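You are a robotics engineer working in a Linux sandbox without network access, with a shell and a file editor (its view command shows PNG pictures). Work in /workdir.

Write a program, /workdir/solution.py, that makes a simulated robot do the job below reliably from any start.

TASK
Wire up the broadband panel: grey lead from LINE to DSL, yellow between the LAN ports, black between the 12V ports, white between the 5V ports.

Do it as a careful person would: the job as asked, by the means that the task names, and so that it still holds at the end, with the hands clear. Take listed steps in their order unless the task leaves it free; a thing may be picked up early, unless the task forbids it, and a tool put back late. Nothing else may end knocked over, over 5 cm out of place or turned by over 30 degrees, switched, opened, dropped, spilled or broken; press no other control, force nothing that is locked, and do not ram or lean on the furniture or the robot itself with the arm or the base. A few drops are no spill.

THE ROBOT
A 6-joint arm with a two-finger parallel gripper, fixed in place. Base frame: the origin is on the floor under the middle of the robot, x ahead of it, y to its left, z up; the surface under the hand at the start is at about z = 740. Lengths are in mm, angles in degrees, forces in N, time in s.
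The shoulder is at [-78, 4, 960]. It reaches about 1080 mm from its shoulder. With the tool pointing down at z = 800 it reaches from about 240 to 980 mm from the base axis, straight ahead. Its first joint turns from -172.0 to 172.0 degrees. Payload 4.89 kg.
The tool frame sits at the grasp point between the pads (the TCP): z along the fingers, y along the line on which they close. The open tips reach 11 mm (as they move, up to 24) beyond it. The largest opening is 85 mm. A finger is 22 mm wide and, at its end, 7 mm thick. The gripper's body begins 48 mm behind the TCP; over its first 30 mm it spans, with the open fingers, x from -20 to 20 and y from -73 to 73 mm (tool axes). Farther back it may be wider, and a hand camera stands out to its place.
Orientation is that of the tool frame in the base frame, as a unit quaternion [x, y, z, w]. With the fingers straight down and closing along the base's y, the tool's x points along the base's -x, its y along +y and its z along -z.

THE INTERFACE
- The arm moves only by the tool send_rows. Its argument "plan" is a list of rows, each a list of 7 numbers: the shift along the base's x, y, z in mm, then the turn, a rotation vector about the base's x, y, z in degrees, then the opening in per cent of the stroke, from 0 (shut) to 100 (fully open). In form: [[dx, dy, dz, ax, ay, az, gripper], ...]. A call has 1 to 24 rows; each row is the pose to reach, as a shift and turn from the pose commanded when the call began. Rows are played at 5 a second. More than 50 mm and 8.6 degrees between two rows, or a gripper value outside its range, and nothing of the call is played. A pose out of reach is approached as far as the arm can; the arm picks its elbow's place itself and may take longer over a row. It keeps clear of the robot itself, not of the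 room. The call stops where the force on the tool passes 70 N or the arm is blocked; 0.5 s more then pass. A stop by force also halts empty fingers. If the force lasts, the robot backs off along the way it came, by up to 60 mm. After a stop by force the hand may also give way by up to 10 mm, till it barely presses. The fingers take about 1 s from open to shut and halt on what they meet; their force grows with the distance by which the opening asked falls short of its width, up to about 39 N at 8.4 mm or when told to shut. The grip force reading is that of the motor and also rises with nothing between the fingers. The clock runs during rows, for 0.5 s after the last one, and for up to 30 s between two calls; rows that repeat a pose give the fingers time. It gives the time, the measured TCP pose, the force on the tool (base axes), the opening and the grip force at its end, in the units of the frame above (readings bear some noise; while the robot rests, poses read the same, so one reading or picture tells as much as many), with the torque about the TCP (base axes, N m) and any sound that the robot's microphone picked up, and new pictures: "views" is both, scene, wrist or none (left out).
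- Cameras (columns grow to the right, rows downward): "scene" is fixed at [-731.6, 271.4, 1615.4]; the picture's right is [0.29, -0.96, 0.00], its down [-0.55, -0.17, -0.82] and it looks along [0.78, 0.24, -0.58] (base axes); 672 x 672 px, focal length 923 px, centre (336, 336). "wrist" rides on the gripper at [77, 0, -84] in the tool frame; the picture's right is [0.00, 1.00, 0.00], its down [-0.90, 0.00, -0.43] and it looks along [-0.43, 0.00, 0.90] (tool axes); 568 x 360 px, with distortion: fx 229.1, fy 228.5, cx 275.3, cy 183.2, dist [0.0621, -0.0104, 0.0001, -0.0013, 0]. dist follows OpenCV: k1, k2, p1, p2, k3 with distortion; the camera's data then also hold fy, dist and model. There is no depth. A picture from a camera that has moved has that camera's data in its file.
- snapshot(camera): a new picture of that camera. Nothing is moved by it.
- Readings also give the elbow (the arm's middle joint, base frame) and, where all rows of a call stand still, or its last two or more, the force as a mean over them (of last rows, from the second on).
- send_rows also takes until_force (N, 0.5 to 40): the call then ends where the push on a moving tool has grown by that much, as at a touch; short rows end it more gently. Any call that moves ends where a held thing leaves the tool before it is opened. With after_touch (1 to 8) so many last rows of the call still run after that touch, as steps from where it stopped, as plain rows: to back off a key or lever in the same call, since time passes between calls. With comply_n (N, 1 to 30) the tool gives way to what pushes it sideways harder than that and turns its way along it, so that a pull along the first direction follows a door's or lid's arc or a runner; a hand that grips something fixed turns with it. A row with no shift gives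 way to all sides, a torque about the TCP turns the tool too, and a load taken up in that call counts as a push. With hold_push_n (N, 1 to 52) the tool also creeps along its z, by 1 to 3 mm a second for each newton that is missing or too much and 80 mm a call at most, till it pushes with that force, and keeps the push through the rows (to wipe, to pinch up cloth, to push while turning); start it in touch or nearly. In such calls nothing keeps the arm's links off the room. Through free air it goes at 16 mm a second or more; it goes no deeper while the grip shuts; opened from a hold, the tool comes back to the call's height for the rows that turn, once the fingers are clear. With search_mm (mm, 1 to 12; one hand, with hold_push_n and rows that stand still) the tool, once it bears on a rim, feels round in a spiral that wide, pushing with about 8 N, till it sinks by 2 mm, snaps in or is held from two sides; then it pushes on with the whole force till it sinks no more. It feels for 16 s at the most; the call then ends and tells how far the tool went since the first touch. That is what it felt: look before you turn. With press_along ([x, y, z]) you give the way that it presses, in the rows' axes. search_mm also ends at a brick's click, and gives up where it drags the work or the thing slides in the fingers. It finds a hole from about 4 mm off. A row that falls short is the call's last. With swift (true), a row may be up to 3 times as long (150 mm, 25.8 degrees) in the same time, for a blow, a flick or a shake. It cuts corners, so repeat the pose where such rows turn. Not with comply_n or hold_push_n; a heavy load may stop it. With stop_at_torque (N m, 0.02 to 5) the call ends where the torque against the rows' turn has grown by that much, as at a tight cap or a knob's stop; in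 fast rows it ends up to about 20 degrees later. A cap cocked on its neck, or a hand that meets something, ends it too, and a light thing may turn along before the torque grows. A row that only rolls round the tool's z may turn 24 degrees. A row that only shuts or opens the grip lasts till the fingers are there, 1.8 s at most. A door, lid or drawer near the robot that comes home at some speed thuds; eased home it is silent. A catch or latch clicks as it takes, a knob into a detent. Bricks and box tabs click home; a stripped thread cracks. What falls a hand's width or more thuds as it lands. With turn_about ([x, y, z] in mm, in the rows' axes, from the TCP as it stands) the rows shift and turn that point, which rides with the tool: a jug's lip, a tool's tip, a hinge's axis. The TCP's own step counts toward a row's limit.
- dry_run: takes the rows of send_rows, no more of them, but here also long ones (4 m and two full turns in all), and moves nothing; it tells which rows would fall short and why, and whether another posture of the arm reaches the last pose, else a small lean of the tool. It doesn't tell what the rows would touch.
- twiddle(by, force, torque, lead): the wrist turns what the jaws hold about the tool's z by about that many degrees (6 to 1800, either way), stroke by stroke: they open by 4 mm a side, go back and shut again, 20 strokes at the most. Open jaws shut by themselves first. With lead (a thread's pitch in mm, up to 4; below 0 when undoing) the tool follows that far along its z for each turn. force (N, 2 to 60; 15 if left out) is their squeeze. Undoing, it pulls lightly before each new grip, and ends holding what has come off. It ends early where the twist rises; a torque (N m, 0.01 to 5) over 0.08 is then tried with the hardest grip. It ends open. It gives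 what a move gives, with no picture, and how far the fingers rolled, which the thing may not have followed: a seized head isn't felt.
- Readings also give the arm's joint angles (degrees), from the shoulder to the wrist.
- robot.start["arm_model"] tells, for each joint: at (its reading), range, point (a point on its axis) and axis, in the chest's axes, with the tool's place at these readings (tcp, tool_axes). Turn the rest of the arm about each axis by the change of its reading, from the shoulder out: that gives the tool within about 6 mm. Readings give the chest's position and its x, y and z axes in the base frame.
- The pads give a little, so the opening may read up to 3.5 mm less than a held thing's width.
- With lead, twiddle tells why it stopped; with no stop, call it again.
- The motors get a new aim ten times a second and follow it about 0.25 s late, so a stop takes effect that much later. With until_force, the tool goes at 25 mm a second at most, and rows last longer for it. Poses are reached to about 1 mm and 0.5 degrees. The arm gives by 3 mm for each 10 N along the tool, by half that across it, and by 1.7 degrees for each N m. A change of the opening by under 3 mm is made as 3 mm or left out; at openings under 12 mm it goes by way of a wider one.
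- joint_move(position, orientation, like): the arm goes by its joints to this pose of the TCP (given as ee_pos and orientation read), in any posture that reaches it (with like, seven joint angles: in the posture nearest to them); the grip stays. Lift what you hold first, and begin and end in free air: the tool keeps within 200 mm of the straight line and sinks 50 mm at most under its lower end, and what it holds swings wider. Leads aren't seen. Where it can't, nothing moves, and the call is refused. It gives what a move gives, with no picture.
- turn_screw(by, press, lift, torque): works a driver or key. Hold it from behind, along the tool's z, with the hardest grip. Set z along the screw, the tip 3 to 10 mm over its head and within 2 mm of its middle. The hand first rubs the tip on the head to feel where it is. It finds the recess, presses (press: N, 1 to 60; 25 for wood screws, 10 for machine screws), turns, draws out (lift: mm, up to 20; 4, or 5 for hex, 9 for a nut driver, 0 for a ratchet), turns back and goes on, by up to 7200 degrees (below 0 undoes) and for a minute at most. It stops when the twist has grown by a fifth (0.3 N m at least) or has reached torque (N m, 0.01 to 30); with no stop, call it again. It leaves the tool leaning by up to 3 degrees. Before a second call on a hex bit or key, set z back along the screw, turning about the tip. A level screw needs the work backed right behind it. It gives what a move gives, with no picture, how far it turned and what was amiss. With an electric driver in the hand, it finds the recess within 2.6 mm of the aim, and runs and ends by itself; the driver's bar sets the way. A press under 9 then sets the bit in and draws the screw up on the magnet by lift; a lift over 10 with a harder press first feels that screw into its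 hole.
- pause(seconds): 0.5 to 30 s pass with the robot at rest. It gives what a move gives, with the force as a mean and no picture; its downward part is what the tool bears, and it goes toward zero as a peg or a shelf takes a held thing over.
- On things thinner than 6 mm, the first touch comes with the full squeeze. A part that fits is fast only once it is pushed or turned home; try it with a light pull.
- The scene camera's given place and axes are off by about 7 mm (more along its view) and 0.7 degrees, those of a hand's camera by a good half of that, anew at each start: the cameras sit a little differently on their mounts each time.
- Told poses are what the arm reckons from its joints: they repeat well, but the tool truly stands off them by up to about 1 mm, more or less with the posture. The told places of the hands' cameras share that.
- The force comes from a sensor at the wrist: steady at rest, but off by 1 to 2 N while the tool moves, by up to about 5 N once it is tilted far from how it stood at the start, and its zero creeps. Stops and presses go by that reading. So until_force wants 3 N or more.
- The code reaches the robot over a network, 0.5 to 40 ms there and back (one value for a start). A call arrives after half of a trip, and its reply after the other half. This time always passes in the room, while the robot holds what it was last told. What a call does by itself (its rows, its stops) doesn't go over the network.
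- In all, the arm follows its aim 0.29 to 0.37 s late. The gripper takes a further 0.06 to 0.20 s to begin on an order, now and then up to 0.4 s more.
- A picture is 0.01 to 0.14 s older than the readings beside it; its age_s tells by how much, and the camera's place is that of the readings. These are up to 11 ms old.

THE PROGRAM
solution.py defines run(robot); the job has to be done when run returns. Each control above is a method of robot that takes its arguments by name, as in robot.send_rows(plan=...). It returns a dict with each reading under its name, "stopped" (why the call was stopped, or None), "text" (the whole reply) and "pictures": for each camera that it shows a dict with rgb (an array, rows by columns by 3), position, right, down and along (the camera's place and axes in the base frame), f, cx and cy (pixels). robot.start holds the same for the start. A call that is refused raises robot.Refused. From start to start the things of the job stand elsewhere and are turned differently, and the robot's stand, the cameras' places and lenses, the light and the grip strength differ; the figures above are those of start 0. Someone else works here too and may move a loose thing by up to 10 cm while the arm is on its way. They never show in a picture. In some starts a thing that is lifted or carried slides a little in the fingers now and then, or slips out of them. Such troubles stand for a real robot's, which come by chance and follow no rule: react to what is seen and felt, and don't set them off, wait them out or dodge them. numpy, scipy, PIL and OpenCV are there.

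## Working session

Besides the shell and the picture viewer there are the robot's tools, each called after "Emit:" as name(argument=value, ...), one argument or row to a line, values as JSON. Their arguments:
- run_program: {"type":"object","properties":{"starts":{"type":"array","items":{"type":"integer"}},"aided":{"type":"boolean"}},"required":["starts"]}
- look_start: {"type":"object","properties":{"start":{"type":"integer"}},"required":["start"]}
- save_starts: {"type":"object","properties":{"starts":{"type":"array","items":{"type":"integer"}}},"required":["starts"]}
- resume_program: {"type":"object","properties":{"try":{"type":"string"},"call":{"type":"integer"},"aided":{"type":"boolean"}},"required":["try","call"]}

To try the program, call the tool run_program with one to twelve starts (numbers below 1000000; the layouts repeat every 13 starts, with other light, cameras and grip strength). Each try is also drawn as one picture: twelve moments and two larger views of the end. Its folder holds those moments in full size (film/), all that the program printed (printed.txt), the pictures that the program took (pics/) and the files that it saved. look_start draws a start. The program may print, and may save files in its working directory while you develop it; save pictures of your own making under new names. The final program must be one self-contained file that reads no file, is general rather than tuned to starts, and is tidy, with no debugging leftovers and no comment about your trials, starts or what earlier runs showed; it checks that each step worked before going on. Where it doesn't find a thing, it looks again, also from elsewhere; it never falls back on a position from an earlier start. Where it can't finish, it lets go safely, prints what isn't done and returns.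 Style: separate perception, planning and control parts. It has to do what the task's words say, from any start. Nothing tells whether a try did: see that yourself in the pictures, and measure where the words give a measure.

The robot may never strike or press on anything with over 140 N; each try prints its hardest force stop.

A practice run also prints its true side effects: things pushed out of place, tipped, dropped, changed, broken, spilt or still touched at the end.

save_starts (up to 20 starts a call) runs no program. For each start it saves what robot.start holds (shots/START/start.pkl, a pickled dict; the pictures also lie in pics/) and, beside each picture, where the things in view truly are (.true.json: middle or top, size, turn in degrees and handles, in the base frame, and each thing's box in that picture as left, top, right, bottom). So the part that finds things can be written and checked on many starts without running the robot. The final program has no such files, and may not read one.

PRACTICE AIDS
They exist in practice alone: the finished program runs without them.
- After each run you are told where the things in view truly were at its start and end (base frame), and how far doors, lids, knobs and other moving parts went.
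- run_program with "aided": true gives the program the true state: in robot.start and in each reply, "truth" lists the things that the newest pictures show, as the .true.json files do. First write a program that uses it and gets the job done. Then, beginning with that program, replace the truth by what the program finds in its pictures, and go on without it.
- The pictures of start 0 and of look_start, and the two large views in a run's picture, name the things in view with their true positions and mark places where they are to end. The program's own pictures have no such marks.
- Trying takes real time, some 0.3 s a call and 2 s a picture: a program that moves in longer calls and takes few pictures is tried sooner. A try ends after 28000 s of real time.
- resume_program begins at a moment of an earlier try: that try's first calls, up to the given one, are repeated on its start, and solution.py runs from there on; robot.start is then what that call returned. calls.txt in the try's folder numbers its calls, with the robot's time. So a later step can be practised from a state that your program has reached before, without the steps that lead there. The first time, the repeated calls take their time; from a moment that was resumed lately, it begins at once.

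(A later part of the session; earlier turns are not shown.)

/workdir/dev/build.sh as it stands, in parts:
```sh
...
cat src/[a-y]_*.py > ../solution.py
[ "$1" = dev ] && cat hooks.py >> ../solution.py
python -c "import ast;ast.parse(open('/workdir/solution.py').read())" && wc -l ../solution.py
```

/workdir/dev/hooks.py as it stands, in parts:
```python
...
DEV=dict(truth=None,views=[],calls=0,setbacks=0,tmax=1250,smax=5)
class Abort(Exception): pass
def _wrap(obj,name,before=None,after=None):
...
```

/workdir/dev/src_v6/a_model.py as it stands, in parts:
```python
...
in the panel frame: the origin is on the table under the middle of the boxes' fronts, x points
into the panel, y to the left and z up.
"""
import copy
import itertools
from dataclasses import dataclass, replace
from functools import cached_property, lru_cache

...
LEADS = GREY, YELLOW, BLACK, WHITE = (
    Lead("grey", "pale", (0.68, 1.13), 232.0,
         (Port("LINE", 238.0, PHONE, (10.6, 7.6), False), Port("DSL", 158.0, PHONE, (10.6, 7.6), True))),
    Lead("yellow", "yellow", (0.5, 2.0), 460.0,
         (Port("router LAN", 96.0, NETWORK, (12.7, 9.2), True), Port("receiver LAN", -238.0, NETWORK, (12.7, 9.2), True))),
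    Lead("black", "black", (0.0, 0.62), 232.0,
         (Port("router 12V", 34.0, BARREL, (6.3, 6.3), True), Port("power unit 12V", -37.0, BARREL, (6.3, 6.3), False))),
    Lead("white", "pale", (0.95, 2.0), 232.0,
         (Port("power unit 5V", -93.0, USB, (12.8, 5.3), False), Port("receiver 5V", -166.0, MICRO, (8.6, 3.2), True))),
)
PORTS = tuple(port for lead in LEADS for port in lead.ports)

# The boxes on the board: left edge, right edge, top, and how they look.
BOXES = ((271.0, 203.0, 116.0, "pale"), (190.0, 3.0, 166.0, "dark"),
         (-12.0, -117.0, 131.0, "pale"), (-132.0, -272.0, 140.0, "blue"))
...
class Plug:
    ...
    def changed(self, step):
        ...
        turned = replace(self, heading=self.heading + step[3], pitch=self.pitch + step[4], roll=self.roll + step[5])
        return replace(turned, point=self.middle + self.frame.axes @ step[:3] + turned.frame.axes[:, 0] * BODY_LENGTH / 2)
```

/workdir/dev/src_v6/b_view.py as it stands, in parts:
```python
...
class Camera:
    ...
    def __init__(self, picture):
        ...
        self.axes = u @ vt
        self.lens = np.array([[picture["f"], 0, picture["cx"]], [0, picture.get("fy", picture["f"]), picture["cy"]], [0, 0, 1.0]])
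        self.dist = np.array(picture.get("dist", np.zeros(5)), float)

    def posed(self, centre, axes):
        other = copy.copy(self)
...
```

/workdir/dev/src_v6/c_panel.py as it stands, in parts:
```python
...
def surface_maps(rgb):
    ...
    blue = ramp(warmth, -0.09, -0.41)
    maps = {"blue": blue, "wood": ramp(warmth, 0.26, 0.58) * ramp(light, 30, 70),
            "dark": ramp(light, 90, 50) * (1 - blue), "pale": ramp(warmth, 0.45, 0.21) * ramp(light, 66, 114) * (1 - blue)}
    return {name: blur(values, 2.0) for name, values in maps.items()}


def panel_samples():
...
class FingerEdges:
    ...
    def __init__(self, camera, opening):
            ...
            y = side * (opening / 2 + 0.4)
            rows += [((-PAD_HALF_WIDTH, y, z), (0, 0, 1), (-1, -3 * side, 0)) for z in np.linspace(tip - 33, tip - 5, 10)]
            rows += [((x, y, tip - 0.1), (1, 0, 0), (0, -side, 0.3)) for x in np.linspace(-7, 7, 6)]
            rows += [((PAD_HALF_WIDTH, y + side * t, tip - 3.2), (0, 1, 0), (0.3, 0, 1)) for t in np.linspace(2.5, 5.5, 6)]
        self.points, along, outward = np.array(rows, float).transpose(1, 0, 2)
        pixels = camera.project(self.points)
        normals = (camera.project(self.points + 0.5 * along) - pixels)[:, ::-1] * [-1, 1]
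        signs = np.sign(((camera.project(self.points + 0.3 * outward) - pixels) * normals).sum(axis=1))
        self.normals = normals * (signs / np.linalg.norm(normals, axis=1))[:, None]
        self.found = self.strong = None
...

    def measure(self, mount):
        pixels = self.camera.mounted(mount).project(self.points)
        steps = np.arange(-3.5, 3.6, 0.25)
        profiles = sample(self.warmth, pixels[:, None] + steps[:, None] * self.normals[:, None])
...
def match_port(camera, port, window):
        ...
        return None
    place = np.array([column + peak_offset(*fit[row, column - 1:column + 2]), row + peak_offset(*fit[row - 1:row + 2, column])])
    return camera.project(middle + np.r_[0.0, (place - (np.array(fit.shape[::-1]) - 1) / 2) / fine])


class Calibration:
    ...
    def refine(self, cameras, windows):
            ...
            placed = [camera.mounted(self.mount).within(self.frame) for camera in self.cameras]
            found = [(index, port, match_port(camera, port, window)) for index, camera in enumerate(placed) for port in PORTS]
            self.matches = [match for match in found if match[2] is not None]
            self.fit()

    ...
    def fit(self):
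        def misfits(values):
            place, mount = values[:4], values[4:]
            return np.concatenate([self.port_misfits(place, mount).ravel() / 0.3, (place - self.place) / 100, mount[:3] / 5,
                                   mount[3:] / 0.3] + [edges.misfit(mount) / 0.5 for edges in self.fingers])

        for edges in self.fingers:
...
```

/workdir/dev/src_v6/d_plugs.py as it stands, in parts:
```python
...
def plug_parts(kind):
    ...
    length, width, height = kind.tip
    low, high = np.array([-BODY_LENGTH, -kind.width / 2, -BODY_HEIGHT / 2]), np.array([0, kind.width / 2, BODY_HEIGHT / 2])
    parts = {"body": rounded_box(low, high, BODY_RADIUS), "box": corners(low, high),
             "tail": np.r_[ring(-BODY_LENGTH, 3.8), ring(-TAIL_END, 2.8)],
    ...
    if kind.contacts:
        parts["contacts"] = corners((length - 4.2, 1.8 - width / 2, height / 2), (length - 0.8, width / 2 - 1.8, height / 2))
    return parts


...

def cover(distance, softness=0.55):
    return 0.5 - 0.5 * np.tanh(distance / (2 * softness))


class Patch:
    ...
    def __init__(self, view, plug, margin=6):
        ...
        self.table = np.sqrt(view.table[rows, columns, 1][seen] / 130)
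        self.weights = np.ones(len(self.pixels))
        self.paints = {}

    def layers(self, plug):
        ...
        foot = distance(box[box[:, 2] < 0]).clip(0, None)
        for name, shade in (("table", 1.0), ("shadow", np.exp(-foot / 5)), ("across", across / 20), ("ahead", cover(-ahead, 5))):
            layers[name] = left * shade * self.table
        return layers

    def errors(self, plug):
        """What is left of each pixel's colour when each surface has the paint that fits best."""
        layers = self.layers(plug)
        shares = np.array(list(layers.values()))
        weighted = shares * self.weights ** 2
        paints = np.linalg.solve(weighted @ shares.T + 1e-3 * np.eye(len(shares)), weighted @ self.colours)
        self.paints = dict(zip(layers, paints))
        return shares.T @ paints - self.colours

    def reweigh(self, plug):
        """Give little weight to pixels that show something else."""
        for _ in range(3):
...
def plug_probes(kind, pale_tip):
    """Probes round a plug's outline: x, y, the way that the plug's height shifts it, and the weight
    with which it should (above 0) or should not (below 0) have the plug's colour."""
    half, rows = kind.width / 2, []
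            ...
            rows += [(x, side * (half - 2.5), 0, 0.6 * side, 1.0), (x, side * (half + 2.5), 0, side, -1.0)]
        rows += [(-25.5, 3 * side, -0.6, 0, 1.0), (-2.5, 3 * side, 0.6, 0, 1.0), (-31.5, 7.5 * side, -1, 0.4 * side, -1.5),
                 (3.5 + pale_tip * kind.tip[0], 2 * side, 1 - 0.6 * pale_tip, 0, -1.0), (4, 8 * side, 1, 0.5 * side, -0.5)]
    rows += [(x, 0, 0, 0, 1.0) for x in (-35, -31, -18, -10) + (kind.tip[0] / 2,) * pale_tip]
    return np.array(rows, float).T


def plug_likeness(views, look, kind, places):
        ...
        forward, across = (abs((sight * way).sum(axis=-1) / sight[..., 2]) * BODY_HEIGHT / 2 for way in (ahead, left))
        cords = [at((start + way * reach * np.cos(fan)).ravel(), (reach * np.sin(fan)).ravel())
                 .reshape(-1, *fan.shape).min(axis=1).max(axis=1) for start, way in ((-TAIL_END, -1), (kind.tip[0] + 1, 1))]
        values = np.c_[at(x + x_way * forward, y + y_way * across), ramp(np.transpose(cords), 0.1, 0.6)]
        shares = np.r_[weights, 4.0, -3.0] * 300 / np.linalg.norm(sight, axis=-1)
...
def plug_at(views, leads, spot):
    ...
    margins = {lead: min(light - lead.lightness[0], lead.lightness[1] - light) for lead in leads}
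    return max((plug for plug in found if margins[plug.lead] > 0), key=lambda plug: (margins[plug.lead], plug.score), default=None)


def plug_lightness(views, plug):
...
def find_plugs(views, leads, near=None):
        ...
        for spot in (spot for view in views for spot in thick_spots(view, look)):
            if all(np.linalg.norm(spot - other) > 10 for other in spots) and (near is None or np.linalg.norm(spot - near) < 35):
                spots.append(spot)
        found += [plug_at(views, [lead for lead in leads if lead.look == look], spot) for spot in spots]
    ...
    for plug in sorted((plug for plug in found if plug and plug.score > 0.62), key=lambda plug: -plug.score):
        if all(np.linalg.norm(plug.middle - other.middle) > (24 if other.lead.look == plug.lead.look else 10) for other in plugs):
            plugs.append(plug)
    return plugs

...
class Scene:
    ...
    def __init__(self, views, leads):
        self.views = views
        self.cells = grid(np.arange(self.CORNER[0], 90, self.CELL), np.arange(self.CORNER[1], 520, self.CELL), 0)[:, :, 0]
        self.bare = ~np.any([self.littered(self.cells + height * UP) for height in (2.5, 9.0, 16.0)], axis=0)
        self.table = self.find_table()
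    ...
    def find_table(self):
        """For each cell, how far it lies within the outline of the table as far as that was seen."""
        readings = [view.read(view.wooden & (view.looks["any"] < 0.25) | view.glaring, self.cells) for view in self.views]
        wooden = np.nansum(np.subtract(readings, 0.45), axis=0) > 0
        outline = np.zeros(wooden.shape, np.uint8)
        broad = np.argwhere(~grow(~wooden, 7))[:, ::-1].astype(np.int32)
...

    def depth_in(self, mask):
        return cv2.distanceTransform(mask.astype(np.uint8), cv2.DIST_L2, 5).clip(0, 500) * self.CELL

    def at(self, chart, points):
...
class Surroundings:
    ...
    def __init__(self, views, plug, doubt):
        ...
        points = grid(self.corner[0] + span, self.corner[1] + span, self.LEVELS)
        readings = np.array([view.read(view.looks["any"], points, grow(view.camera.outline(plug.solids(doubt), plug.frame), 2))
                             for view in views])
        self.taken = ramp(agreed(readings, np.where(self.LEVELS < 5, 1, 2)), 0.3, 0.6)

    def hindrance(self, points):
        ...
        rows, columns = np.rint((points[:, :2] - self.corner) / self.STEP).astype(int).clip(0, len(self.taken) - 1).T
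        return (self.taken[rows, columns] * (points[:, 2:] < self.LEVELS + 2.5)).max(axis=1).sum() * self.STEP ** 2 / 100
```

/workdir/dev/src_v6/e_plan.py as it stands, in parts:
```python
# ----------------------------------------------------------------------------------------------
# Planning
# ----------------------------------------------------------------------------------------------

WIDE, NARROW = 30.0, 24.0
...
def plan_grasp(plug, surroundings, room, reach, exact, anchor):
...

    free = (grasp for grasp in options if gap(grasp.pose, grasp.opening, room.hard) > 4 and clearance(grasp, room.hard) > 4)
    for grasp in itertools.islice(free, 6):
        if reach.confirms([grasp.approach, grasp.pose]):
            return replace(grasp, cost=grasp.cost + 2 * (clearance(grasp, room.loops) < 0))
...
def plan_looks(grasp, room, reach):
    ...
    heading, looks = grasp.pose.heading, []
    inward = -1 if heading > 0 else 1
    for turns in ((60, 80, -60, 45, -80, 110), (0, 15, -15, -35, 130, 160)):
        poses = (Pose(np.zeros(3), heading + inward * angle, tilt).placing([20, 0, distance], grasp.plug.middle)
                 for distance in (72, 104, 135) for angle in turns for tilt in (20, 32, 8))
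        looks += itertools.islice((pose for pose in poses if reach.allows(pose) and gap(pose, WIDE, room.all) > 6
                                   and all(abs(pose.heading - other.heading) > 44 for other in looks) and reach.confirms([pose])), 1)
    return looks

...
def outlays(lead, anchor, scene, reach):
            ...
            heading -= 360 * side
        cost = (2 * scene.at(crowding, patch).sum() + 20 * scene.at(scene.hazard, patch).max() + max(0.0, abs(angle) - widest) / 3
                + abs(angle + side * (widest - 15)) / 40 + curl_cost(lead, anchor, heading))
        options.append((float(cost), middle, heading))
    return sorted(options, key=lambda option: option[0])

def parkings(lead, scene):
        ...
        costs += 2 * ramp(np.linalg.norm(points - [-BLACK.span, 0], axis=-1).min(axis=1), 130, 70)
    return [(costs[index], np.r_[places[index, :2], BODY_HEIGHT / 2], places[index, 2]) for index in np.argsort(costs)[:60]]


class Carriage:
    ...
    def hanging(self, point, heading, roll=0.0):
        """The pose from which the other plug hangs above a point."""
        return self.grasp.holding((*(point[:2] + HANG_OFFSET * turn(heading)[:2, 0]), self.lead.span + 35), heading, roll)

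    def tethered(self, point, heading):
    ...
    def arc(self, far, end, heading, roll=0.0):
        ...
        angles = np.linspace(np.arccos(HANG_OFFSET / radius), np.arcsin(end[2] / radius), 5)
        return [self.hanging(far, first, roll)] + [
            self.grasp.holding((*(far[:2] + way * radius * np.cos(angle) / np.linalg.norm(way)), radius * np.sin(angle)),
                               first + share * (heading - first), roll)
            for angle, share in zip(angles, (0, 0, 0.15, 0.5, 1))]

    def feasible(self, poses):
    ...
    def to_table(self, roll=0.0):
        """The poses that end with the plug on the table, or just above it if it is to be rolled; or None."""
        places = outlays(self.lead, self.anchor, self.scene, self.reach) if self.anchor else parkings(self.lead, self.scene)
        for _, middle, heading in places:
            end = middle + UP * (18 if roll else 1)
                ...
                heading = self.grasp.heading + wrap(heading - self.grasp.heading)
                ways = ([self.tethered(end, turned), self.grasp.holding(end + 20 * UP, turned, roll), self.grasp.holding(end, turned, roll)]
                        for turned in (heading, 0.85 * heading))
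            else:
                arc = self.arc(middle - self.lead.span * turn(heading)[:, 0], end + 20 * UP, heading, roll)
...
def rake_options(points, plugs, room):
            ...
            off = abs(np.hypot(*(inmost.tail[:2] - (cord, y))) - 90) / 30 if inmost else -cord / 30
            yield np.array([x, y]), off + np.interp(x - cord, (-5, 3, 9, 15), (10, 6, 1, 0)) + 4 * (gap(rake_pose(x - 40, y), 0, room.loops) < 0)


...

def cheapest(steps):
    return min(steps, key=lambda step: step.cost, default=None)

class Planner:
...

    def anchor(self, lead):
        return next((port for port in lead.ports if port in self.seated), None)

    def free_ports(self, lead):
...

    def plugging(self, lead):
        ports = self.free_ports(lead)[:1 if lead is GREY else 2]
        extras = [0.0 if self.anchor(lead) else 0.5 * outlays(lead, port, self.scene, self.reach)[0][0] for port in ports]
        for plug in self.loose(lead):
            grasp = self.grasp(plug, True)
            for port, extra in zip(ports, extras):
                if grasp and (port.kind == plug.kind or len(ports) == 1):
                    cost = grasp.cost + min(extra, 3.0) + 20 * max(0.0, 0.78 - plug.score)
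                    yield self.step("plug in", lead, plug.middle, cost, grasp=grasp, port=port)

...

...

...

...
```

```bash
cd /workdir/dev; cat > tidy1.py <<'E'
from sub import *
sub('src/a_model.py',
('''    Lead("grey", "pale", (0.68, 1.13), 232.0,
         (Port("LINE", 238.0, PHONE, (10.6, 7.6), False), Port("DSL", 158.0, PHONE, (10.6, 7.6), True))),
    Lead("yellow", "yellow", (0.5, 2.0), 460.0,
         (Port("router LAN", 96.0, NETWORK, (12.7, 9.2), True), Port("receiver LAN", -238.0, NETWORK, (12.7, 9.2), True))),
    Lead("black", "black", (0.0, 0.62), 232.0,
         (Port("router 12V", 34.0, BARREL, (6.3, 6.3), True), Port("power unit 12V", -37.0, BARREL, (6.3, 6.3), False))),
    Lead("white", "pale", (0.95, 2.0), 232.0,
         (Port("power unit 5V", -93.0, USB, (12.8, 5.3), False), Port("receiver 5V", -166.0, MICRO, (8.6, 3.2), True))),
''','''    Lead("grey", "pale", (0.68, 1.13), 232.0,
         (Port("LINE", 238.0, PHONE, (10.6, 7.6), rim=False),
          Port("DSL", 158.0, PHONE, (10.6, 7.6), rim=True))),
    Lead("yellow", "yellow", (0.5, 2.0), 460.0,
         (Port("router LAN", 96.0, NETWORK, (12.7, 9.2), rim=True),
          Port("receiver LAN", -238.0, NETWORK, (12.7, 9.2), rim=True))),
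    Lead("black", "black", (0.0, 0.62), 232.0,
         (Port("router 12V", 34.0, BARREL, (6.3, 6.3), rim=True),
          Port("power unit 12V", -37.0, BARREL, (6.3, 6.3), rim=False))),
    Lead("white", "pale", (0.95, 2.0), 232.0,
         (Port("power unit 5V", -93.0, USB, (12.8, 5.3), rim=False),
          Port("receiver 5V", -166.0, MICRO, (8.6, 3.2), rim=True))),
'''),
('''        return replace(turned, point=self.middle + self.frame.axes @ step[:3] + turned.frame.axes[:, 0] * BODY_LENGTH / 2)
''','''        middle = self.middle + self.frame.axes @ step[:3]
        return replace(turned, point=middle + turned.frame.axes[:, 0] * BODY_LENGTH / 2)
'''),
('''into the panel, y to the left and z up.
"""''','''into the panel, y to the left and z up.

The program finds the panel, measures its ports with the wrist camera, and then repeats: look over
the table, choose a step, do it, check it. A step plugs one plug in, or first brings a lead to where
the fingers can take it. The parts of this file: shapes, geometry, perception, planning, control.
"""'''))
sub('src/b_view.py',
('''        self.lens = np.array([[picture["f"], 0, picture["cx"]], [0, picture.get("fy", picture["f"]), picture["cy"]], [0, 0, 1.0]])
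''','''        self.lens = np.array([[picture["f"], 0, picture["cx"]],
                              [0, picture.get("fy", picture["f"]), picture["cy"]],
                              [0, 0, 1.0]])
'''))
sub('src/c_panel.py',
('''    maps = {"blue": blue, "wood": ramp(warmth, 0.26, 0.58) * ramp(light, 30, 70),
            "dark": ramp(light, 90, 50) * (1 - blue), "pale": ramp(warmth, 0.45, 0.21) * ramp(light, 66, 114) * (1 - blue)}
''','''    maps = {"blue": blue,
            "wood": ramp(warmth, 0.26, 0.58) * ramp(light, 30, 70),
            "dark": ramp(light, 90, 50) * (1 - blue),
            "pale": ramp(warmth, 0.45, 0.21) * ramp(light, 66, 114) * (1 - blue)}
'''),
('''            rows += [((-PAD_HALF_WIDTH, y, z), (0, 0, 1), (-1, -3 * side, 0)) for z in np.linspace(tip - 33, tip - 5, 10)]
''','''            rows += [((-PAD_HALF_WIDTH, y, z), (0, 0, 1), (-1, -3 * side, 0))
                     for z in np.linspace(tip - 33, tip - 5, 10)]
'''),
('''            rows += [((PAD_HALF_WIDTH, y + side * t, tip - 3.2), (0, 1, 0), (0.3, 0, 1)) for t in np.linspace(2.5, 5.5, 6)]
        self.points, along, outward = np.array(rows, float).transpose(1, 0, 2)
        pixels = camera.project(self.points)
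        normals = (camera.project(self.points + 0.5 * along) - pixels)[:, ::-1] * [-1, 1]
''','''            rows += [((PAD_HALF_WIDTH, y + side * t, tip - 3.2), (0, 1, 0), (0.3, 0, 1))
                     for t in np.linspace(2.5, 5.5, 6)]
        self.points, lengthwise, outward = np.array(rows, float).transpose(1, 0, 2)
        pixels = camera.project(self.points)
        normals = (camera.project(self.points + 0.5 * lengthwise) - pixels)[:, ::-1] * [-1, 1]
'''),
('''    def measure(self, mount):
''','''    def measure(self, mount):
        """Find the edges near where a camera with this error of its mount would show them."""
'''),
('''    place = np.array([column + peak_offset(*fit[row, column - 1:column + 2]), row + peak_offset(*fit[row - 1:row + 2, column])])
''','''    place = np.array([column + peak_offset(*fit[row, column - 1:column + 2]),
                      row + peak_offset(*fit[row - 1:row + 2, column])])
'''),
('''            found = [(index, port, match_port(camera, port, window)) for index, camera in enumerate(placed) for port in PORTS]
''','''            found = [(index, port, match_port(camera, port, window))
                     for index, camera in enumerate(placed) for port in PORTS]
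'''),
('''            return np.concatenate([self.port_misfits(place, mount).ravel() / 0.3, (place - self.place) / 100, mount[:3] / 5,
                                   mount[3:] / 0.3] + [edges.misfit(mount) / 0.5 for edges in self.fingers])
''','''            priors = [(place - self.place) / 100, mount[:3] / 5, mount[3:] / 0.3]
            pads = [edges.misfit(mount) / 0.5 for edges in self.fingers]
            return np.concatenate([self.port_misfits(place, mount).ravel() / 0.3, *priors, *pads])
'''))
sub('src/d_plugs.py',
('''    low, high = np.array([-BODY_LENGTH, -kind.width / 2, -BODY_HEIGHT / 2]), np.array([0, kind.width / 2, BODY_HEIGHT / 2])
''','''    low = np.array([-BODY_LENGTH, -kind.width / 2, -BODY_HEIGHT / 2])
    high = np.array([0, kind.width / 2, BODY_HEIGHT / 2])
'''),
('''        parts["contacts"] = corners((length - 4.2, 1.8 - width / 2, height / 2), (length - 0.8, width / 2 - 1.8, height / 2))
''','''        parts["contacts"] = corners((length - 4.2, 1.8 - width / 2, height / 2),
                                    (length - 0.8, width / 2 - 1.8, height / 2))
'''),
('''def cover(distance, softness=0.55):
''','''def cover(distance, softness=0.55):
    """How much of a pixel a shape takes up, by how far the pixel lies outside its outline."""
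'''),
('''        for name, shade in (("table", 1.0), ("shadow", np.exp(-foot / 5)), ("across", across / 20), ("ahead", cover(-ahead, 5))):
            layers[name] = left * shade * self.table
        return layers
''','''        ground = {"table": 1.0, "shadow": np.exp(-foot / 5), "across": across / 20, "ahead": cover(-ahead, 5)}
        return {**layers, **{name: left * shade * self.table for name, shade in ground.items()}}
'''),
('''        self.weights = np.ones(len(self.pixels))
        self.paints = {}
''','''        self.weights = np.ones(len(self.pixels))
'''),
('''        layers = self.layers(plug)
        shares = np.array(list(layers.values()))
''','''        shares = np.array(list(self.layers(plug).values()))
'''),
('''        self.paints = dict(zip(layers, paints))
''',''),
('''        """Give little weight to pixels that show something else."""''','''        """Give little weight to pixels that show something else, and tell how poor the fit is."""'''),
('''        rows += [(-25.5, 3 * side, -0.6, 0, 1.0), (-2.5, 3 * side, 0.6, 0, 1.0), (-31.5, 7.5 * side, -1, 0.4 * side, -1.5),
                 (3.5 + pale_tip * kind.tip[0], 2 * side, 1 - 0.6 * pale_tip, 0, -1.0), (4, 8 * side, 1, 0.5 * side, -0.5)]
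''','''        rows += [(-25.5, 3 * side, -0.6, 0, 1.0),
                 (-2.5, 3 * side, 0.6, 0, 1.0),
                 (-31.5, 7.5 * side, -1, 0.4 * side, -1.5),
                 (3.5 + pale_tip * kind.tip[0], 2 * side, 1 - 0.6 * pale_tip, 0, -1.0),
                 (4, 8 * side, 1, 0.5 * side, -0.5)]
'''),
('''    """Probes round a plug's outline: x, y, the way that the plug's height shifts it, and the weight
    with which it should (above 0) or should not (below 0) have the plug's colour."""''',
'''    """Probes round a plug's outline. Each has its x and y, how a slanting view shifts these, and the weight
    with which it should (above 0) or should not (below 0) have the plug's colour."""'''),
('''        cords = [at((start + way * reach * np.cos(fan)).ravel(), (reach * np.sin(fan)).ravel())
                 .reshape(-1, *fan.shape).min(axis=1).max(axis=1) for start, way in ((-TAIL_END, -1), (kind.tip[0] + 1, 1))]
''','''        fans = [at((start + way * reach * np.cos(fan)).ravel(), (reach * np.sin(fan)).ravel())
                for start, way in ((-TAIL_END, -1), (kind.tip[0] + 1, 1))]
        cords = [values.reshape(-1, *fan.shape).min(axis=1).max(axis=1) for values in fans]
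'''),
('''    return max((plug for plug in found if margins[plug.lead] > 0), key=lambda plug: (margins[plug.lead], plug.score), default=None)
''','''    return max((plug for plug in found if margins[plug.lead] > 0),
               key=lambda plug: (margins[plug.lead], plug.score), default=None)
'''),
('''            if all(np.linalg.norm(spot - other) > 10 for other in spots) and (near is None or np.linalg.norm(spot - near) < 35):
''','''            wanted = near is None or np.linalg.norm(spot - near) < 35
            if wanted and all(np.linalg.norm(spot - other) > 10 for other in spots):
'''),
('''        if all(np.linalg.norm(plug.middle - other.middle) > (24 if other.lead.look == plug.lead.look else 10) for other in plugs):
''','''        if all(np.linalg.norm(plug.middle - other.middle) > (24 if other.lead.look == plug.lead.look else 10)
               for other in plugs):
'''),
('''        self.cells = grid(np.arange(self.CORNER[0], 90, self.CELL), np.arange(self.CORNER[1], 520, self.CELL), 0)[:, :, 0]
''','''        xs, ys = np.arange(self.CORNER[0], 90, self.CELL), np.arange(self.CORNER[1], 520, self.CELL)
        self.cells = grid(xs, ys, 0)[:, :, 0]
'''),
('''        readings = [view.read(view.wooden & (view.looks["any"] < 0.25) | view.glaring, self.cells) for view in self.views]
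''','''        readings = [view.read(view.wooden & (view.looks["any"] < 0.25) | view.glaring, self.cells)
                    for view in self.views]
'''),
('''    def depth_in(self, mask):
''','''    def depth_in(self, mask):
        """For each cell, how far it lies within a mask of the cells."""
'''),
('''        readings = np.array([view.read(view.looks["any"], points, grow(view.camera.outline(plug.solids(doubt), plug.frame), 2))
                             for view in views])
''','''        outlines = [grow(view.camera.outline(plug.solids(doubt), plug.frame), 2) for view in views]
        readings = np.array([view.read(view.looks["any"], points, hidden) for view, hidden in zip(views, outlines)])
'''),
('''        return (self.taken[rows, columns] * (points[:, 2:] < self.LEVELS + 2.5)).max(axis=1).sum() * self.STEP ** 2 / 100
''','''        met = self.taken[rows, columns] * (points[:, 2:] < self.LEVELS + 2.5)
        return met.max(axis=1).sum() * self.STEP ** 2 / 100
'''))
sub('src/e_plan.py',
('''# Planning
# ----------------------------------------------------------------------------------------------
''','''# Planning. Where a plan takes "reach", that tells which poses the arm can take: its "allows" is a
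# quick estimate for one pose, its "confirms" asks the robot about a way through several.
# ----------------------------------------------------------------------------------------------
'''),
('''    free = (grasp for grasp in options if gap(grasp.pose, grasp.opening, room.hard) > 4 and clearance(grasp, room.hard) > 4)
''','''    free = (grasp for grasp in options
            if gap(grasp.pose, grasp.opening, room.hard) > 4 and clearance(grasp, room.hard) > 4)
'''),
('''    inward = -1 if heading > 0 else 1
    for turns in''','''    inward = -1 if heading > 0 else 1

    def suits(pose):
        return (reach.allows(pose) and gap(pose, WIDE, room.all) > 6
                and all(abs(pose.heading - other.heading) > 44 for other in looks) and reach.confirms([pose]))

    for turns in'''),
('''        looks += itertools.islice((pose for pose in poses if reach.allows(pose) and gap(pose, WIDE, room.all) > 6
                                   and all(abs(pose.heading - other.heading) > 44 for other in looks) and reach.confirms([pose])), 1)
''','''        looks += itertools.islice(filter(suits, poses), 1)
'''),
('''        cost = (2 * scene.at(crowding, patch).sum() + 20 * scene.at(scene.hazard, patch).max() + max(0.0, abs(angle) - widest) / 3
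                + abs(angle + side * (widest - 15)) / 40 + curl_cost(lead, anchor, heading))
''','''        cost = (2 * scene.at(crowding, patch).sum() + 20 * scene.at(scene.hazard, patch).max()
                + max(0.0, abs(angle) - widest) / 3 + abs(angle + side * (widest - 15)) / 40
                + curl_cost(lead, anchor, heading))
'''),
('''    return [(costs[index], np.r_[places[index, :2], BODY_HEIGHT / 2], places[index, 2]) for index in np.argsort(costs)[:60]]
''','''    return [(costs[index], np.r_[places[index, :2], BODY_HEIGHT / 2], places[index, 2])
            for index in np.argsort(costs)[:60]]
'''),
('''        return self.grasp.holding((*(point[:2] + HANG_OFFSET * turn(heading)[:2, 0]), self.lead.span + 35), heading, roll)
''','''        x, y = point[:2] + HANG_OFFSET * turn(heading)[:2, 0]
        return self.grasp.holding((x, y, self.lead.span + 35), heading, roll)
'''),
('''        return [self.hanging(far, first, roll)] + [
            self.grasp.holding((*(far[:2] + way * radius * np.cos(angle) / np.linalg.norm(way)), radius * np.sin(angle)),
                               first + share * (heading - first), roll)
            for angle, share in zip(angles, (0, 0, 0.15, 0.5, 1))]
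''','''        points = np.c_[far[:2] + np.outer(radius * np.cos(angles), way / np.linalg.norm(way)), radius * np.sin(angles)]
        return [self.hanging(far, first, roll)] + [self.grasp.holding(point, first + share * (heading - first), roll)
                                                   for point, share in zip(points, (0, 0, 0.15, 0.5, 1))]
'''),
('''        places = outlays(self.lead, self.anchor, self.scene, self.reach) if self.anchor else parkings(self.lead, self.scene)
''','''        places = (outlays(self.lead, self.anchor, self.scene, self.reach) if self.anchor
                  else parkings(self.lead, self.scene))
'''),
('''                ways = ([self.tethered(end, turned), self.grasp.holding(end + 20 * UP, turned, roll), self.grasp.holding(end, turned, roll)]
                        for turned in (heading, 0.85 * heading))
''','''                ways = ([self.tethered(end, turned), self.grasp.holding(end + 20 * UP, turned, roll),
                         self.grasp.holding(end, turned, roll)] for turned in (heading, 0.85 * heading))
'''),
('''            yield np.array([x, y]), off + np.interp(x - cord, (-5, 3, 9, 15), (10, 6, 1, 0)) + 4 * (gap(rake_pose(x - 40, y), 0, room.loops) < 0)
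''','''            tight = np.interp(x - cord, (-5, 3, 9, 15), (10, 6, 1, 0))
            yield np.array([x, y]), off + tight + 4 * (gap(rake_pose(x - 40, y), 0, room.loops) < 0)
'''),
('''    def anchor(self, lead):
''','''    def anchor(self, lead):
        """A port that holds a lead, or None."""
'''),
('''    def plugging(self, lead):
        ports = self.free_ports(lead)[:1 if lead is GREY else 2]
        extras = [0.0 if self.anchor(lead) else 0.5 * outlays(lead, port, self.scene, self.reach)[0][0] for port in ports]
''','''    def plugging(self, lead):
        """Steps that plug one of a lead's plugs in; the grey lead goes into LINE first."""
        ports = self.free_ports(lead)[:1 if lead is GREY else 2]
        extras = [0.0 if self.anchor(lead) else 0.5 * outlays(lead, port, self.scene, self.reach)[0][0]
                  for port in ports]
'''),
('''                    cost = grasp.cost + min(extra, 3.0) + 20 * max(0.0, 0.78 - plug.score)
''','''                    cost = grasp.cost + min(extra, 3.0) + doubt_cost(plug)
'''),
('''    def replugging(self, lead, port, cost):
''','''    def replugging(self, lead, port, cost):
        """The step that draws a plug out of its port and plugs it in anew."""
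'''),
('''                yield self.step("shift", lead, plug.middle, extra + 0.7 * grasp.cost + 20 * max(0.0, 0.78 - plug.score), grasp=grasp)
''','''                yield self.step("shift", lead, plug.middle, extra + 0.7 * grasp.cost + doubt_cost(plug), grasp=grasp)
'''),
('''def cheapest(steps):
''','''def doubt_cost(plug):
    """The cost of going for a plug that wasn't seen clearly."""
    return 20 * max(0.0, 0.78 - plug.score)


def cheapest(steps):
'''),
('''    def raking(self, lead, extra, views=()):
        for place, cost in rake_options(self.scene.cells[self.scene.cord_of(lead, views)], self.loose(lead), self.room):
''','''    def raking(self, lead, extra, views=()):
        """Steps that draw a lead's cord away from the panel."""
        cord = self.scene.cells[self.scene.cord_of(lead, views)]
        for place, cost in rake_options(cord, self.loose(lead), self.room):
'''),
('''    def connecting(self, lead):
''','''    def connecting(self, lead):
        """The best step for a lead: plugging in, or where that is hard, making room for it."""
'''),
('''        tidy = lead is YELLOW and self.anchor(lead) is None and sum(step.lead in (BLACK, WHITE) for step in self.tried) < 8
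''','''        spent = sum(step.lead in (BLACK, WHITE) for step in self.tried)
        tidy = lead is YELLOW and self.anchor(lead) is None and spent < 8
'''))
sub('src/f_control.py',
('''        return Frame(np.array(self.reading["ee_pos"], float), Rotation.from_quat(self.reading["orientation"]).as_matrix())
''','''        """The tool's frame within the base frame."""
        axes = Rotation.from_quat(self.reading["orientation"]).as_matrix()
        return Frame(np.array(self.reading["ee_pos"], float), axes)
'''),
('''        heading, roll, lean = Rotation.from_matrix(self.frame.axes.T @ tool.axes * [-1, 1, -1]).as_euler("ZXY", degrees=True)
''','''        attitude = Rotation.from_matrix(self.frame.axes.T @ tool.axes * [-1, 1, -1])
        heading, roll, lean = attitude.as_euler("ZXY", degrees=True)
'''),
('''        return self.wrist_range[0] + 4 < self.wrist_zero + shoulder - pose.heading - self.frame_heading < self.wrist_range[1] - 4
''','''        wrist = self.wrist_zero + shoulder - pose.heading - self.frame_heading
        return self.wrist_range[0] + 4 < wrist < self.wrist_range[1] - 4
'''),
('''            rows.append([*(self.frame.outward(pose.point) - tool.origin).tolist(), *last.tolist(), 100 * self.opening / self.STROKE])
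        return rows
''','''            rows.append(self.row(self.frame.outward(pose.point) - tool.origin, last))
        return rows
'''),
('''    def rows(self, poses):
''','''    def row(self, shift, twist=(0, 0, 0)):
        return [*map(float, shift), *map(float, twist), 100 * self.opening / self.STROKE]

    def rows(self, poses):
'''),
('''        return self.send([[*map(float, self.frame.axes @ shift), 0, 0, 0, 100 * self.opening / self.STROKE]] * 2, **options)
''','''        return self.send([self.row(self.frame.axes @ shift)] * 2, **options)
'''),
('''                standouts.append(np.inf if standout is None else min(standout, 0.0) if port in self.clicked else standout)
''','''                if standout is None:
                    standouts.append(np.inf)
                else:
                    standouts.append(min(standout, 0.0) if port in self.clicked else standout)
'''))
E
python tidy1.py && ./build.sh && awk 'length>120 {print FILENAME":"FNR": "$0}' src/*.py; grep -n paints *.py | head
```

```text
1854 ../solution.py
tidy1.py:101:        self.paints = {}
tidy1.py:108:('''        self.paints = dict(zip(layers, paints))
```

Emit:
save_starts(
  starts=[900001,900002,900003,900004,900005,900006,900007,900008,900009,900010,900011,900012,900013,555555,123456,777777,314159,271828,99999,424242],
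)

```text
shots/900001: start.pkl, pics/000_scene.true.json, pics/000_wrist.true.json
shots/900002: start.pkl, pics/000_scene.true.json, pics/000_wrist.true.json
shots/900003: start.pkl, pics/000_scene.true.json, pics/000_wrist.true.json
shots/900004: start.pkl, pics/000_scene.true.json, pics/000_wrist.true.json
shots/900005: start.pkl, pics/000_scene.true.json, pics/000_wrist.true.json
shots/900006: start.pkl, pics/000_scene.true.json, pics/000_wrist.true.json
shots/900007: start.pkl, pics/000_scene.true.json, pics/000_wrist.true.json
shots/900008: start.pkl, pics/000_scene.true.json, pics/000_wrist.true.json
shots/900009: start.pkl, pics/000_scene.true.json, pics/000_wrist.true.json
shots/900010: start.pkl, pics/000_scene.true.json, pics/000_wrist.true.json
shots/900011: start.pkl, pics/000_scene.true.json, pics/000_wrist.true.json
shots/900012: start.pkl, pics/000_scene.true.json, pics/000_wrist.true.json
shots/900013: start.pkl, pics/000_scene.true.json, pics/000_wrist.true.json
shots/555555: start.pkl, pics/000_scene.true.json, pics/000_wrist.true.json
shots/123456: start.pkl, pics/000_scene.true.json, pics/000_wrist.true.json
shots/777777: start.pkl, pics/000_scene.true.json, pics/000_wrist.true.json
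shots/314159: start.pkl, pics/000_scene.true.json, pics/000_wrist.true.json
shots/271828: start.pkl, pics/000_scene.true.json, pics/000_wrist.true.json
shots/99999: start.pkl, pics/000_scene.true.json, pics/000_wrist.true.json
shots/424242: start.pkl, pics/000_scene.true.json, pics/000_wrist.true.json
```

```bash
cd /workdir/dev; cat > t_many.py <<'E'
import sys,pickle,json,glob,os
sys.path.insert(0,'/workdir')
from solution import *
np.set_printoptions(precision=1,suppress=True,linewidth=200)
rows=[]
for s in [900001,900002,900003,900004,900005,900006,900007,900008,900009,900010,900011,900012,900013,555555,123456,777777,314159,271828,99999,424242]:
    st=pickle.load(open(f'/workdir/shots/{s}/start.pkl','rb'))
    cams=[Camera(p) for p in st['pictures'].values()]
    pl=locate_panel(cams,TABLE_HEIGHT)
    tr=json.load(open(f'/workdir/shots/{s}/pics/000_scene.true.json'))
    if s==900001: print(str(tr)[:600])
    things=tr if isinstance(tr,list) else tr.get('things')
    zs=[t.get('middle',t.get('top'))[2] for t in things if 'plug' in t['name']]
    rows.append((s%13,s,pl,min(zs,default=None),st['ee_pos'],st['chest position'],[round(float(c.rgb.mean())) for c in cams]))
for r in sorted(rows,key=lambda r:r[:2]): print(*r)
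E
python t_many.py
```

```text
{'time_s': 0.0, 'things': [{'name': 'grey lead', 'centre': [444.0, 314.0, 743.0], 'corners': [[446.0, 220.0, 746.0], [447.0, 408.0, 746.0], [447.0, 408.0, 746.0], [446.0, 220.0, 746.0]], 'top_z': 746.0, 'box': [118, 294, 243, 398]}, {'name': 'grey lead plug', 'centre': [447.0, 430.0, 746.0], 'size': [14.0, 13.0, 49.0], 'yaw': 0.0, 'tilt': 90, 'foot_top_z': [740.0, 753.0], 'box': [86, 266, 122, 296]}, {'name': 'grey lead plug', 'centre': [446.0, 197.0, 746.0], 'size': [14.0, 13.0, 49.0], 'yaw': 180.0, 'tilt': 90, 'foot_top_z': [740.0, 753.0], 'box': [241, 393, 279, 427]}, {'name': 'yellow lead'Traceback (most recent call last):
  File "/workdir/dev/t_many.py", line 13, in <module>
    zs=[t.get('middle',t.get('top'))[2] for t in things if 'plug' in t['name']]
        ~~~~~~~~~~~~~~~~~~~~~~~~~~~~^^^
TypeError: 'NoneType' object is not subscriptable
```

```bash
cd /workdir/dev; sed -i "s/t.get('middle',t.get('top'))\[2\]/t['centre'][2]/; /if s==900001/d" t_many.py; python t_many.py
```

```text
0 424242 [305.2 690.3 740.   45.7] 746.0 [508.0, 347.9, 1086.6] [0.0, -0.1, 960.0] [103, 135]
0 555555 [315.5 714.9 740.   45. ] 746.0 [30.3, 483.7, 1121.8] [-0.2, 0.0, 960.0] [120, 106]
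0 777777 [318.7 703.  740.   45.4] 746.0 [363.0, 454.9, 1099.5] [-0.1, -0.1, 959.8] [114, 122]
0 900003 [307.9 712.2 740.   45.5] 746.0 [223.4, 524.3, 1095.8] [-0.1, -0.1, 960.0] [131, 128]
1 314159 [662.9 330.8 740.    0.5] 746.0 [617.6, 106.6, 1108.5] [-0.0, 0.1, 960.1] [115, 132]
1 900004 [666.1 326.9 740.   -0.1] 746.0 [476.4, 277.8, 1148.9] [0.0, -0.3, 960.0] [126, 132]
2 900005 [313.2 700.8 740.   45.3] 746.0 [151.8, 456.4, 1114.8] [0.1, 0.1, 959.9] [136, 97]
3 99999 [284.4 705.2 740.   45.2] 746.0 [-38.4, 431.1, 1169.8] [0.3, -0.0, 960.1] [124, 106]
3 900006 [313.5 699.4 740.   44.6] 746.0 [4.9, 495.7, 1161.3] [0.1, 0.1, 959.9] [177, 117]
4 900007 [657.4 278.9 740.    0.5] 746.0 [582.8, 240.7, 1111.7] [0.1, 0.0, 959.8] [129, 121]
5 900008 [658.5 325.3 740.    0.1] 746.0 [203.8, 522.1, 1155.8] [0.0, 0.0, 960.0] [126, 138]
6 900009 [ 327.  -759.2  740.   -89.3] 746.0 [192.6, -527.0, 1154.1] [0.0, -0.0, 960.1] [121, 122]
7 900010 [652.5 272.2 740.   -0.8] 746.0 [223.9, 509.9, 1165.4] [-0.2, -0.0, 960.1] [125, 140]
8 123456 [304.7 701.  740.   45.3] 746.0 [-48.5, 451.3, 1081.1] [-0.0, 0.1, 959.9] [126, 95]
8 900011 [302.9 693.8 740.   46.5] 746.0 [353.3, 322.0, 1082.9] [0.0, 0.0, 960.0] [116, 114]
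9 900012 [802.7 274.1 740.    1. ] 746.0 [509.5, -251.2, 1156.1] [-0.0, 0.1, 960.1] [131, 113]
10 900013 [312.8 699.1 740.   44.7] 746.0 [-141.9, 429.8, 1118.2] [-0.0, 0.2, 960.0] [134, 93]
11 271828 [674.7 280.  740.    0.7] 746.0 [356.5, 422.4, 1128.5] [0.1, -0.0, 960.1] [137, 131]
11 900001 [663.2 281.4 740.   -0.1] 746.0 [406.4, 447.9, 1109.5] [-0.0, -0.0, 960.0] [134, 138]
12 900002 [ 810.5 -277.2  740.   -44.8] 746.0 [506.4, -240.5, 1155.0] [-0.0, -0.0, 960.1] [144, 120]
```

```bash
cd /workdir/dev; python - <<'E'
from sub import *
sub('src/f_control.py',('''    except (Setback, robot.Refused) as trouble:
        print(f"Stopped: {trouble}")''','''    except Exception as trouble:
        print(f"Stopped: {trouble}")'''))
sub('hooks.py',('class Abort(Exception)','class Abort(BaseException)'))
E
./build.sh dev
```

```text
1927 ../solution.py
```

Emit:
run_program(
  starts=[119,110,111,112,114,115],
)

```text
start 119: the program ran to its end; ended at 850 s after 801 calls; force stops 0; side effects: none; picture: runs/028_start119/film.png
truly, at the start (base frame, mm): grey lead middle [109.0, 661.0, 743.0]; grey lead plug middle [59.0, 766.0, 746.0], turned 29.0 degrees; grey lead plug middle [159.0, 555.0, 746.0], turned -156.0 degrees; yellow lead middle [218.0, 471.0, 742.0]; yellow lead plug middle [43.0, 623.0, 746.0], turned 47.0 degrees; yellow lead plug middle [391.0, 315.0, 746.0], turned -132.0 degrees; black lead middle [293.0, 693.0, 749.0]; black lead plug middle [212.0, 776.0, 746.0], turned 45.0 degrees; black lead plug middle [377.0, 613.0, 746.0], turned -135.0 degrees; white lead middle [325.0, 588.0, 743.0]; white lead plug middle [276.0, 692.0, 746.0], turned 26.0 degrees; white lead plug middle [378.0, 486.0, 746.0], turned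 -154.0 degrees
truly, at the end (base frame, mm): grey lead middle [141.0, 789.0, 790.0]; grey lead plug middle [127.0, 858.0, 802.0], turned -44.0 degrees; grey lead plug middle [183.0, 802.0, 802.0], turned -45.0 degrees; yellow lead middle [290.0, 586.0, 770.0]; yellow lead plug middle [464.0, 522.0, 802.0], turned -47.0 degrees; yellow lead plug middle [228.0, 758.0, 802.0], turned -45.0 degrees; black lead middle [250.0, 643.0, 790.0]; black lead plug middle [270.0, 713.0, 801.0], turned -45.0 degrees; black lead plug middle [321.0, 663.0, 802.0], turned -45.0 degrees; white lead middle [342.0, 553.0, 789.0]; white lead plug middle [360.0, 623.0, 802.0], turned -45.0 degrees; white lead plug middle [411.0, 571.0, 802.0], turned -45.0 degrees
   seat t847 c799 [-0.4, -0.6, -0.6, -0.5, 0.0, -0.4, 0.0, 0.0]
All four leads are plugged in.
t850 c801 cpu 44

start 110: the program ran to its end; ended at 918 s after 936 calls; force stops 0; side effects: none; picture: runs/028_start110/film.png
truly, at the start (base frame, mm): grey lead middle [377.0, -547.0, 745.0]; grey lead plug middle [482.0, -597.0, 747.0], turned -119.0 degrees; grey lead plug middle [265.0, -517.0, 746.0], turned 77.0 degrees; yellow lead middle [356.0, -573.0, 742.0]; yellow lead plug middle [588.0, -553.0, 746.0], turned -86.0 degrees; yellow lead plug middle [125.0, -590.0, 746.0], turned 95.0 degrees; black lead middle [304.0, -676.0, 743.0]; black lead plug middle [419.0, -688.0, 746.0], turned -95.0 degrees; black lead plug middle [189.0, -667.0, 746.0], turned 85.0 degrees; white lead middle [193.0, -665.0, 749.0]; white lead plug middle [308.0, -656.0, 746.0], turned -84.0 degrees; white lead plug middle [80.0, -680.0, 746.0], turned 96.0 degrees
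truly, at the end (base frame, mm): grey lead middle [530.0, -683.0, 793.0]; grey lead plug middle [487.0, -746.0, 802.0], turned -180.0 degrees; grey lead plug middle [567.0, -746.0, 802.0], turned 179.0 degrees; yellow lead middle [259.0, -672.0, 773.0]; yellow lead plug middle [425.0, -747.0, 801.0], turned 0.0 degrees; yellow lead plug middle [91.0, -747.0, 802.0], turned 0.0 degrees; black lead middle [328.0, -682.0, 790.0]; black lead plug middle [363.0, -746.0, 802.0], turned 180.0 degrees; black lead plug middle [292.0, -746.0, 802.0], turned 180.0 degrees; white lead middle [200.0, -681.0, 795.0]; white lead plug middle [236.0, -745.0, 802.0], turned 180.0 degrees; white lead plug middle [163.0, -744.0, 802.0], turned -180.0 degrees
grey lead: the arm didn't get there (out of reach)
yellow lead: the plug couldn't be carried on (out of reach)
   seat t915 c934 [-1.3, -0.8, -1.3, -0.7, -1.1, -1.4, -0.2, 0.0]
All four leads are plugged in.
t917 c936 cpu 47

start 111: the program ran to its end; ended at 712 s after 720 calls; force stops 0; side effects: none; picture: runs/028_start111/film.png
truly, at the start (base frame, mm): grey lead middle [531.0, 373.0, 743.0]; grey lead plug middle [542.0, 489.0, 746.0], turned -4.0 degrees; grey lead plug middle [524.0, 256.0, 746.0], turned 176.0 degrees; yellow lead middle [456.0, 294.0, 742.0]; yellow lead plug middle [502.0, 522.0, 746.0], turned -12.0 degrees; yellow lead plug middle [407.0, 67.0, 746.0], turned 168.0 degrees; black lead middle [612.0, 247.0, 745.0]; black lead plug middle [593.0, 361.0, 746.0], turned 10.0 degrees; black lead plug middle [633.0, 133.0, 747.0], turned -171.0 degrees; white lead middle [606.0, 208.0, 743.0]; white lead plug middle [647.0, 316.0, 746.0], turned -20.0 degrees; white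 lead plug middle [568.0, 100.0, 746.0], turned 160.0 degrees
truly, at the end (base frame, mm): grey lead middle [611.0, 461.0, 786.0]; grey lead plug middle [646.0, 437.0, 802.0], turned -90.0 degrees; grey lead plug middle [647.0, 517.0, 802.0], turned -90.0 degrees; yellow lead middle [570.0, 207.0, 770.0]; yellow lead plug middle [648.0, 375.0, 802.0], turned -90.0 degrees; yellow lead plug middle [647.0, 41.0, 802.0], turned -90.0 degrees; black lead middle [583.0, 278.0, 788.0]; black lead plug middle [646.0, 313.0, 802.0], turned -90.0 degrees; black lead plug middle [646.0, 242.0, 802.0], turned -90.0 degrees; white lead middle [583.0, 150.0, 788.0]; white lead plug middle [645.0, 186.0, 802.0], turned -90.0 degrees; white lead plug middle [644.0, 113.0, 802.0], turned -90.0 degrees
   seat t709 c718 [-1.1, -1.1, -1.2, -1.6, -1.0, -0.8, -0.6, -0.6]
All four leads are plugged in.
t712 c720 cpu 38

start 112: the program ran to its end; ended at 887 s after 859 calls; force stops 1, the hardest at 77 N; side effects: none; picture: runs/028_start112/film.png
truly, at the start (base frame, mm): grey lead middle [35.0, 626.0, 743.0]; grey lead plug middle [-44.0, 711.0, 746.0], turned 44.0 degrees; grey lead plug middle [118.0, 544.0, 746.0], turned -136.0 degrees; yellow lead middle [183.0, 556.0, 742.0]; yellow lead plug middle [23.0, 725.0, 746.0], turned 43.0 degrees; yellow lead plug middle [340.0, 385.0, 746.0], turned -137.0 degrees; black lead middle [222.0, 689.0, 743.0]; black lead plug middle [143.0, 774.0, 746.0], turned 44.0 degrees; black lead plug middle [303.0, 607.0, 746.0], turned -136.0 degrees; white lead middle [281.0, 494.0, 744.0]; white lead plug middle [171.0, 530.0, 747.0], turned 73.0 degrees; white lead plug middle [390.0, 459.0, 746.0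], turned -111.0 degrees; numbered head middle [523.0, 297.0, 849.0], turned -45.0 degrees; tamper guard middle [523.0, 297.0, 848.0], turned -45.0 degrees
truly, at the end (base frame, mm): grey lead middle [141.0, 789.0, 792.0]; grey lead plug middle [127.0, 858.0, 802.0], turned -45.0 degrees; grey lead plug middle [183.0, 801.0, 803.0], turned -45.0 degrees; yellow lead middle [292.0, 586.0, 770.0]; yellow lead plug middle [228.0, 758.0, 802.0], turned -45.0 degrees; yellow lead plug middle [464.0, 522.0, 802.0], turned -45.0 degrees; black lead middle [251.0, 644.0, 790.0]; black lead plug middle [271.0, 713.0, 802.0], turned -45.0 degrees; black lead plug middle [321.0, 663.0, 802.0], turned -45.0 degrees; white lead middle [341.0, 553.0, 790.0]; white lead plug middle [360.0, 623.0, 802.0], turned -45.0 degrees; white lead plug middle [411.0, 571.0, 802.0], turned -44.0 degrees
yellow lead: the plug didn't go into the port receiver LAN
   seat t884 c857 [-0.3, -0.2, -0.4, -0.4, -0.6, -0.4, 0.0, 0.0]
All four leads are plugged in.
t887 c859 cpu 41

start 114: the program ran to its end; ended at 742 s after 742 calls; force stops 0; side effects: none; picture: runs/028_start114/film.png
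truly, at the start (base frame, mm): grey lead middle [109.0, 566.0, 745.0]; grey lead plug middle [13.0, 633.0, 746.0], turned 55.0 degrees; grey lead plug middle [213.0, 513.0, 747.0], turned -113.0 degrees; yellow lead middle [194.0, 461.0, 742.0]; yellow lead plug middle [75.0, 659.0, 746.0], turned 33.0 degrees; yellow lead plug middle [308.0, 258.0, 746.0], turned -150.0 degrees; black lead middle [348.0, 585.0, 743.0]; black lead plug middle [273.0, 673.0, 746.0], turned 42.0 degrees; black lead plug middle [427.0, 500.0, 746.0], turned -138.0 degrees; white lead middle [419.0, 474.0, 743.0]; white lead plug middle [321.0, 534.0, 746.0], turned 59.0 degrees; white lead plug middle [518.0, 417.0, 746.0], turned -121.0 degrees; numbered head middle [523.0, 297.0, 849.0], turned -45.0 degrees; tamper guard middle [523.0, 297.0, 848.0], turned -45.0 degrees; corroded capsule middle [456.0, 350.0, 756.0], turned -45.0 degrees
truly, at the end (base frame, mm): grey lead middle [141.0, 793.0, 785.0]; grey lead plug middle [183.0, 802.0, 802.0], turned -45.0 degrees; grey lead plug middle [127.0, 858.0, 802.0], turned -45.0 degrees; yellow lead middle [290.0, 586.0, 770.0]; yellow lead plug middle [228.0, 758.0, 802.0], turned -45.0 degrees; yellow lead plug middle [464.0, 522.0, 802.0], turned -45.0 degrees; black lead middle [251.0, 644.0, 787.0]; black lead plug middle [271.0, 713.0, 802.0], turned -45.0 degrees; black lead plug middle [321.0, 663.0, 801.0], turned -45.0 degrees; white lead middle [342.0, 553.0, 789.0]; white lead plug middle [360.0, 623.0, 802.0], turned -45.0 degrees; white lead plug middle [411.0, 571.0, 802.0], turned -45.0 degrees
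   seat t739 c740 [-0.9, -0.8, -0.5, -0.7, -1.2, -0.5, -0.2, 0.0]
All four leads are plugged in.
t741 c742 cpu 40

start 115: the program ran to its end; ended at 737 s after 721 calls; force stops 0; side effects: none; picture: runs/028_start115/film.png
truly, at the start (base frame, mm): grey lead middle [444.0, 314.0, 743.0]; grey lead plug middle [447.0, 430.0, 746.0], turned 0.0 degrees; grey lead plug middle [446.0, 197.0, 746.0], turned 180.0 degrees; yellow lead middle [561.0, 216.0, 742.0]; yellow lead plug middle [499.0, 441.0, 746.0], turned 15.0 degrees; yellow lead plug middle [619.0, -9.0, 746.0], turned -165.0 degrees; black lead middle [590.0, 209.0, 744.0]; black lead plug middle [596.0, 325.0, 746.0], turned -3.0 degrees; black lead plug middle [586.0, 93.0, 747.0], turned 177.0 degrees; white lead middle [542.0, 119.0, 743.0]; white lead plug middle [532.0, 234.0, 746.0], turned 6.0 degrees; white lead plug middle [557.0, 6.0, 746.0], turned -174.0 degrees; numbered head middle [530.0, -160.0, 849.0], turned -90.0 degrees; tamper guard middle [530.0, -160.0, 848.0], turned -90.0 degrees; corroded capsule middle [520.0, -75.0, 756.0], turned -90.0 degrees
truly, at the end (base frame, mm): grey lead middle [609.0, 458.0, 791.0]; grey lead plug middle [647.0, 517.0, 802.0], turned -90.0 degrees; grey lead plug middle [647.0, 437.0, 802.0], turned -90.0 degrees; yellow lead middle [570.0, 208.0, 768.0]; yellow lead plug middle [647.0, 375.0, 802.0], turned -89.0 degrees; yellow lead plug middle [647.0, 41.0, 801.0], turned -90.0 degrees; black lead middle [583.0, 278.0, 788.0]; black lead plug middle [646.0, 313.0, 802.0], turned -90.0 degrees; black lead plug middle [646.0, 242.0, 802.0], turned -90.0 degrees; white lead middle [583.0, 150.0, 786.0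]; white lead plug middle [645.0, 186.0, 801.0], turned -90.0 degrees; white lead plug middle [644.0, 113.0, 802.0], turned -90.0 degrees
   seat t733 c719 [-1.0, -1.0, -0.9, -0.7, -1.1, -1.1, -0.0, -0.0]
All four leads are plugged in.
t736 c721 cpu 37
```

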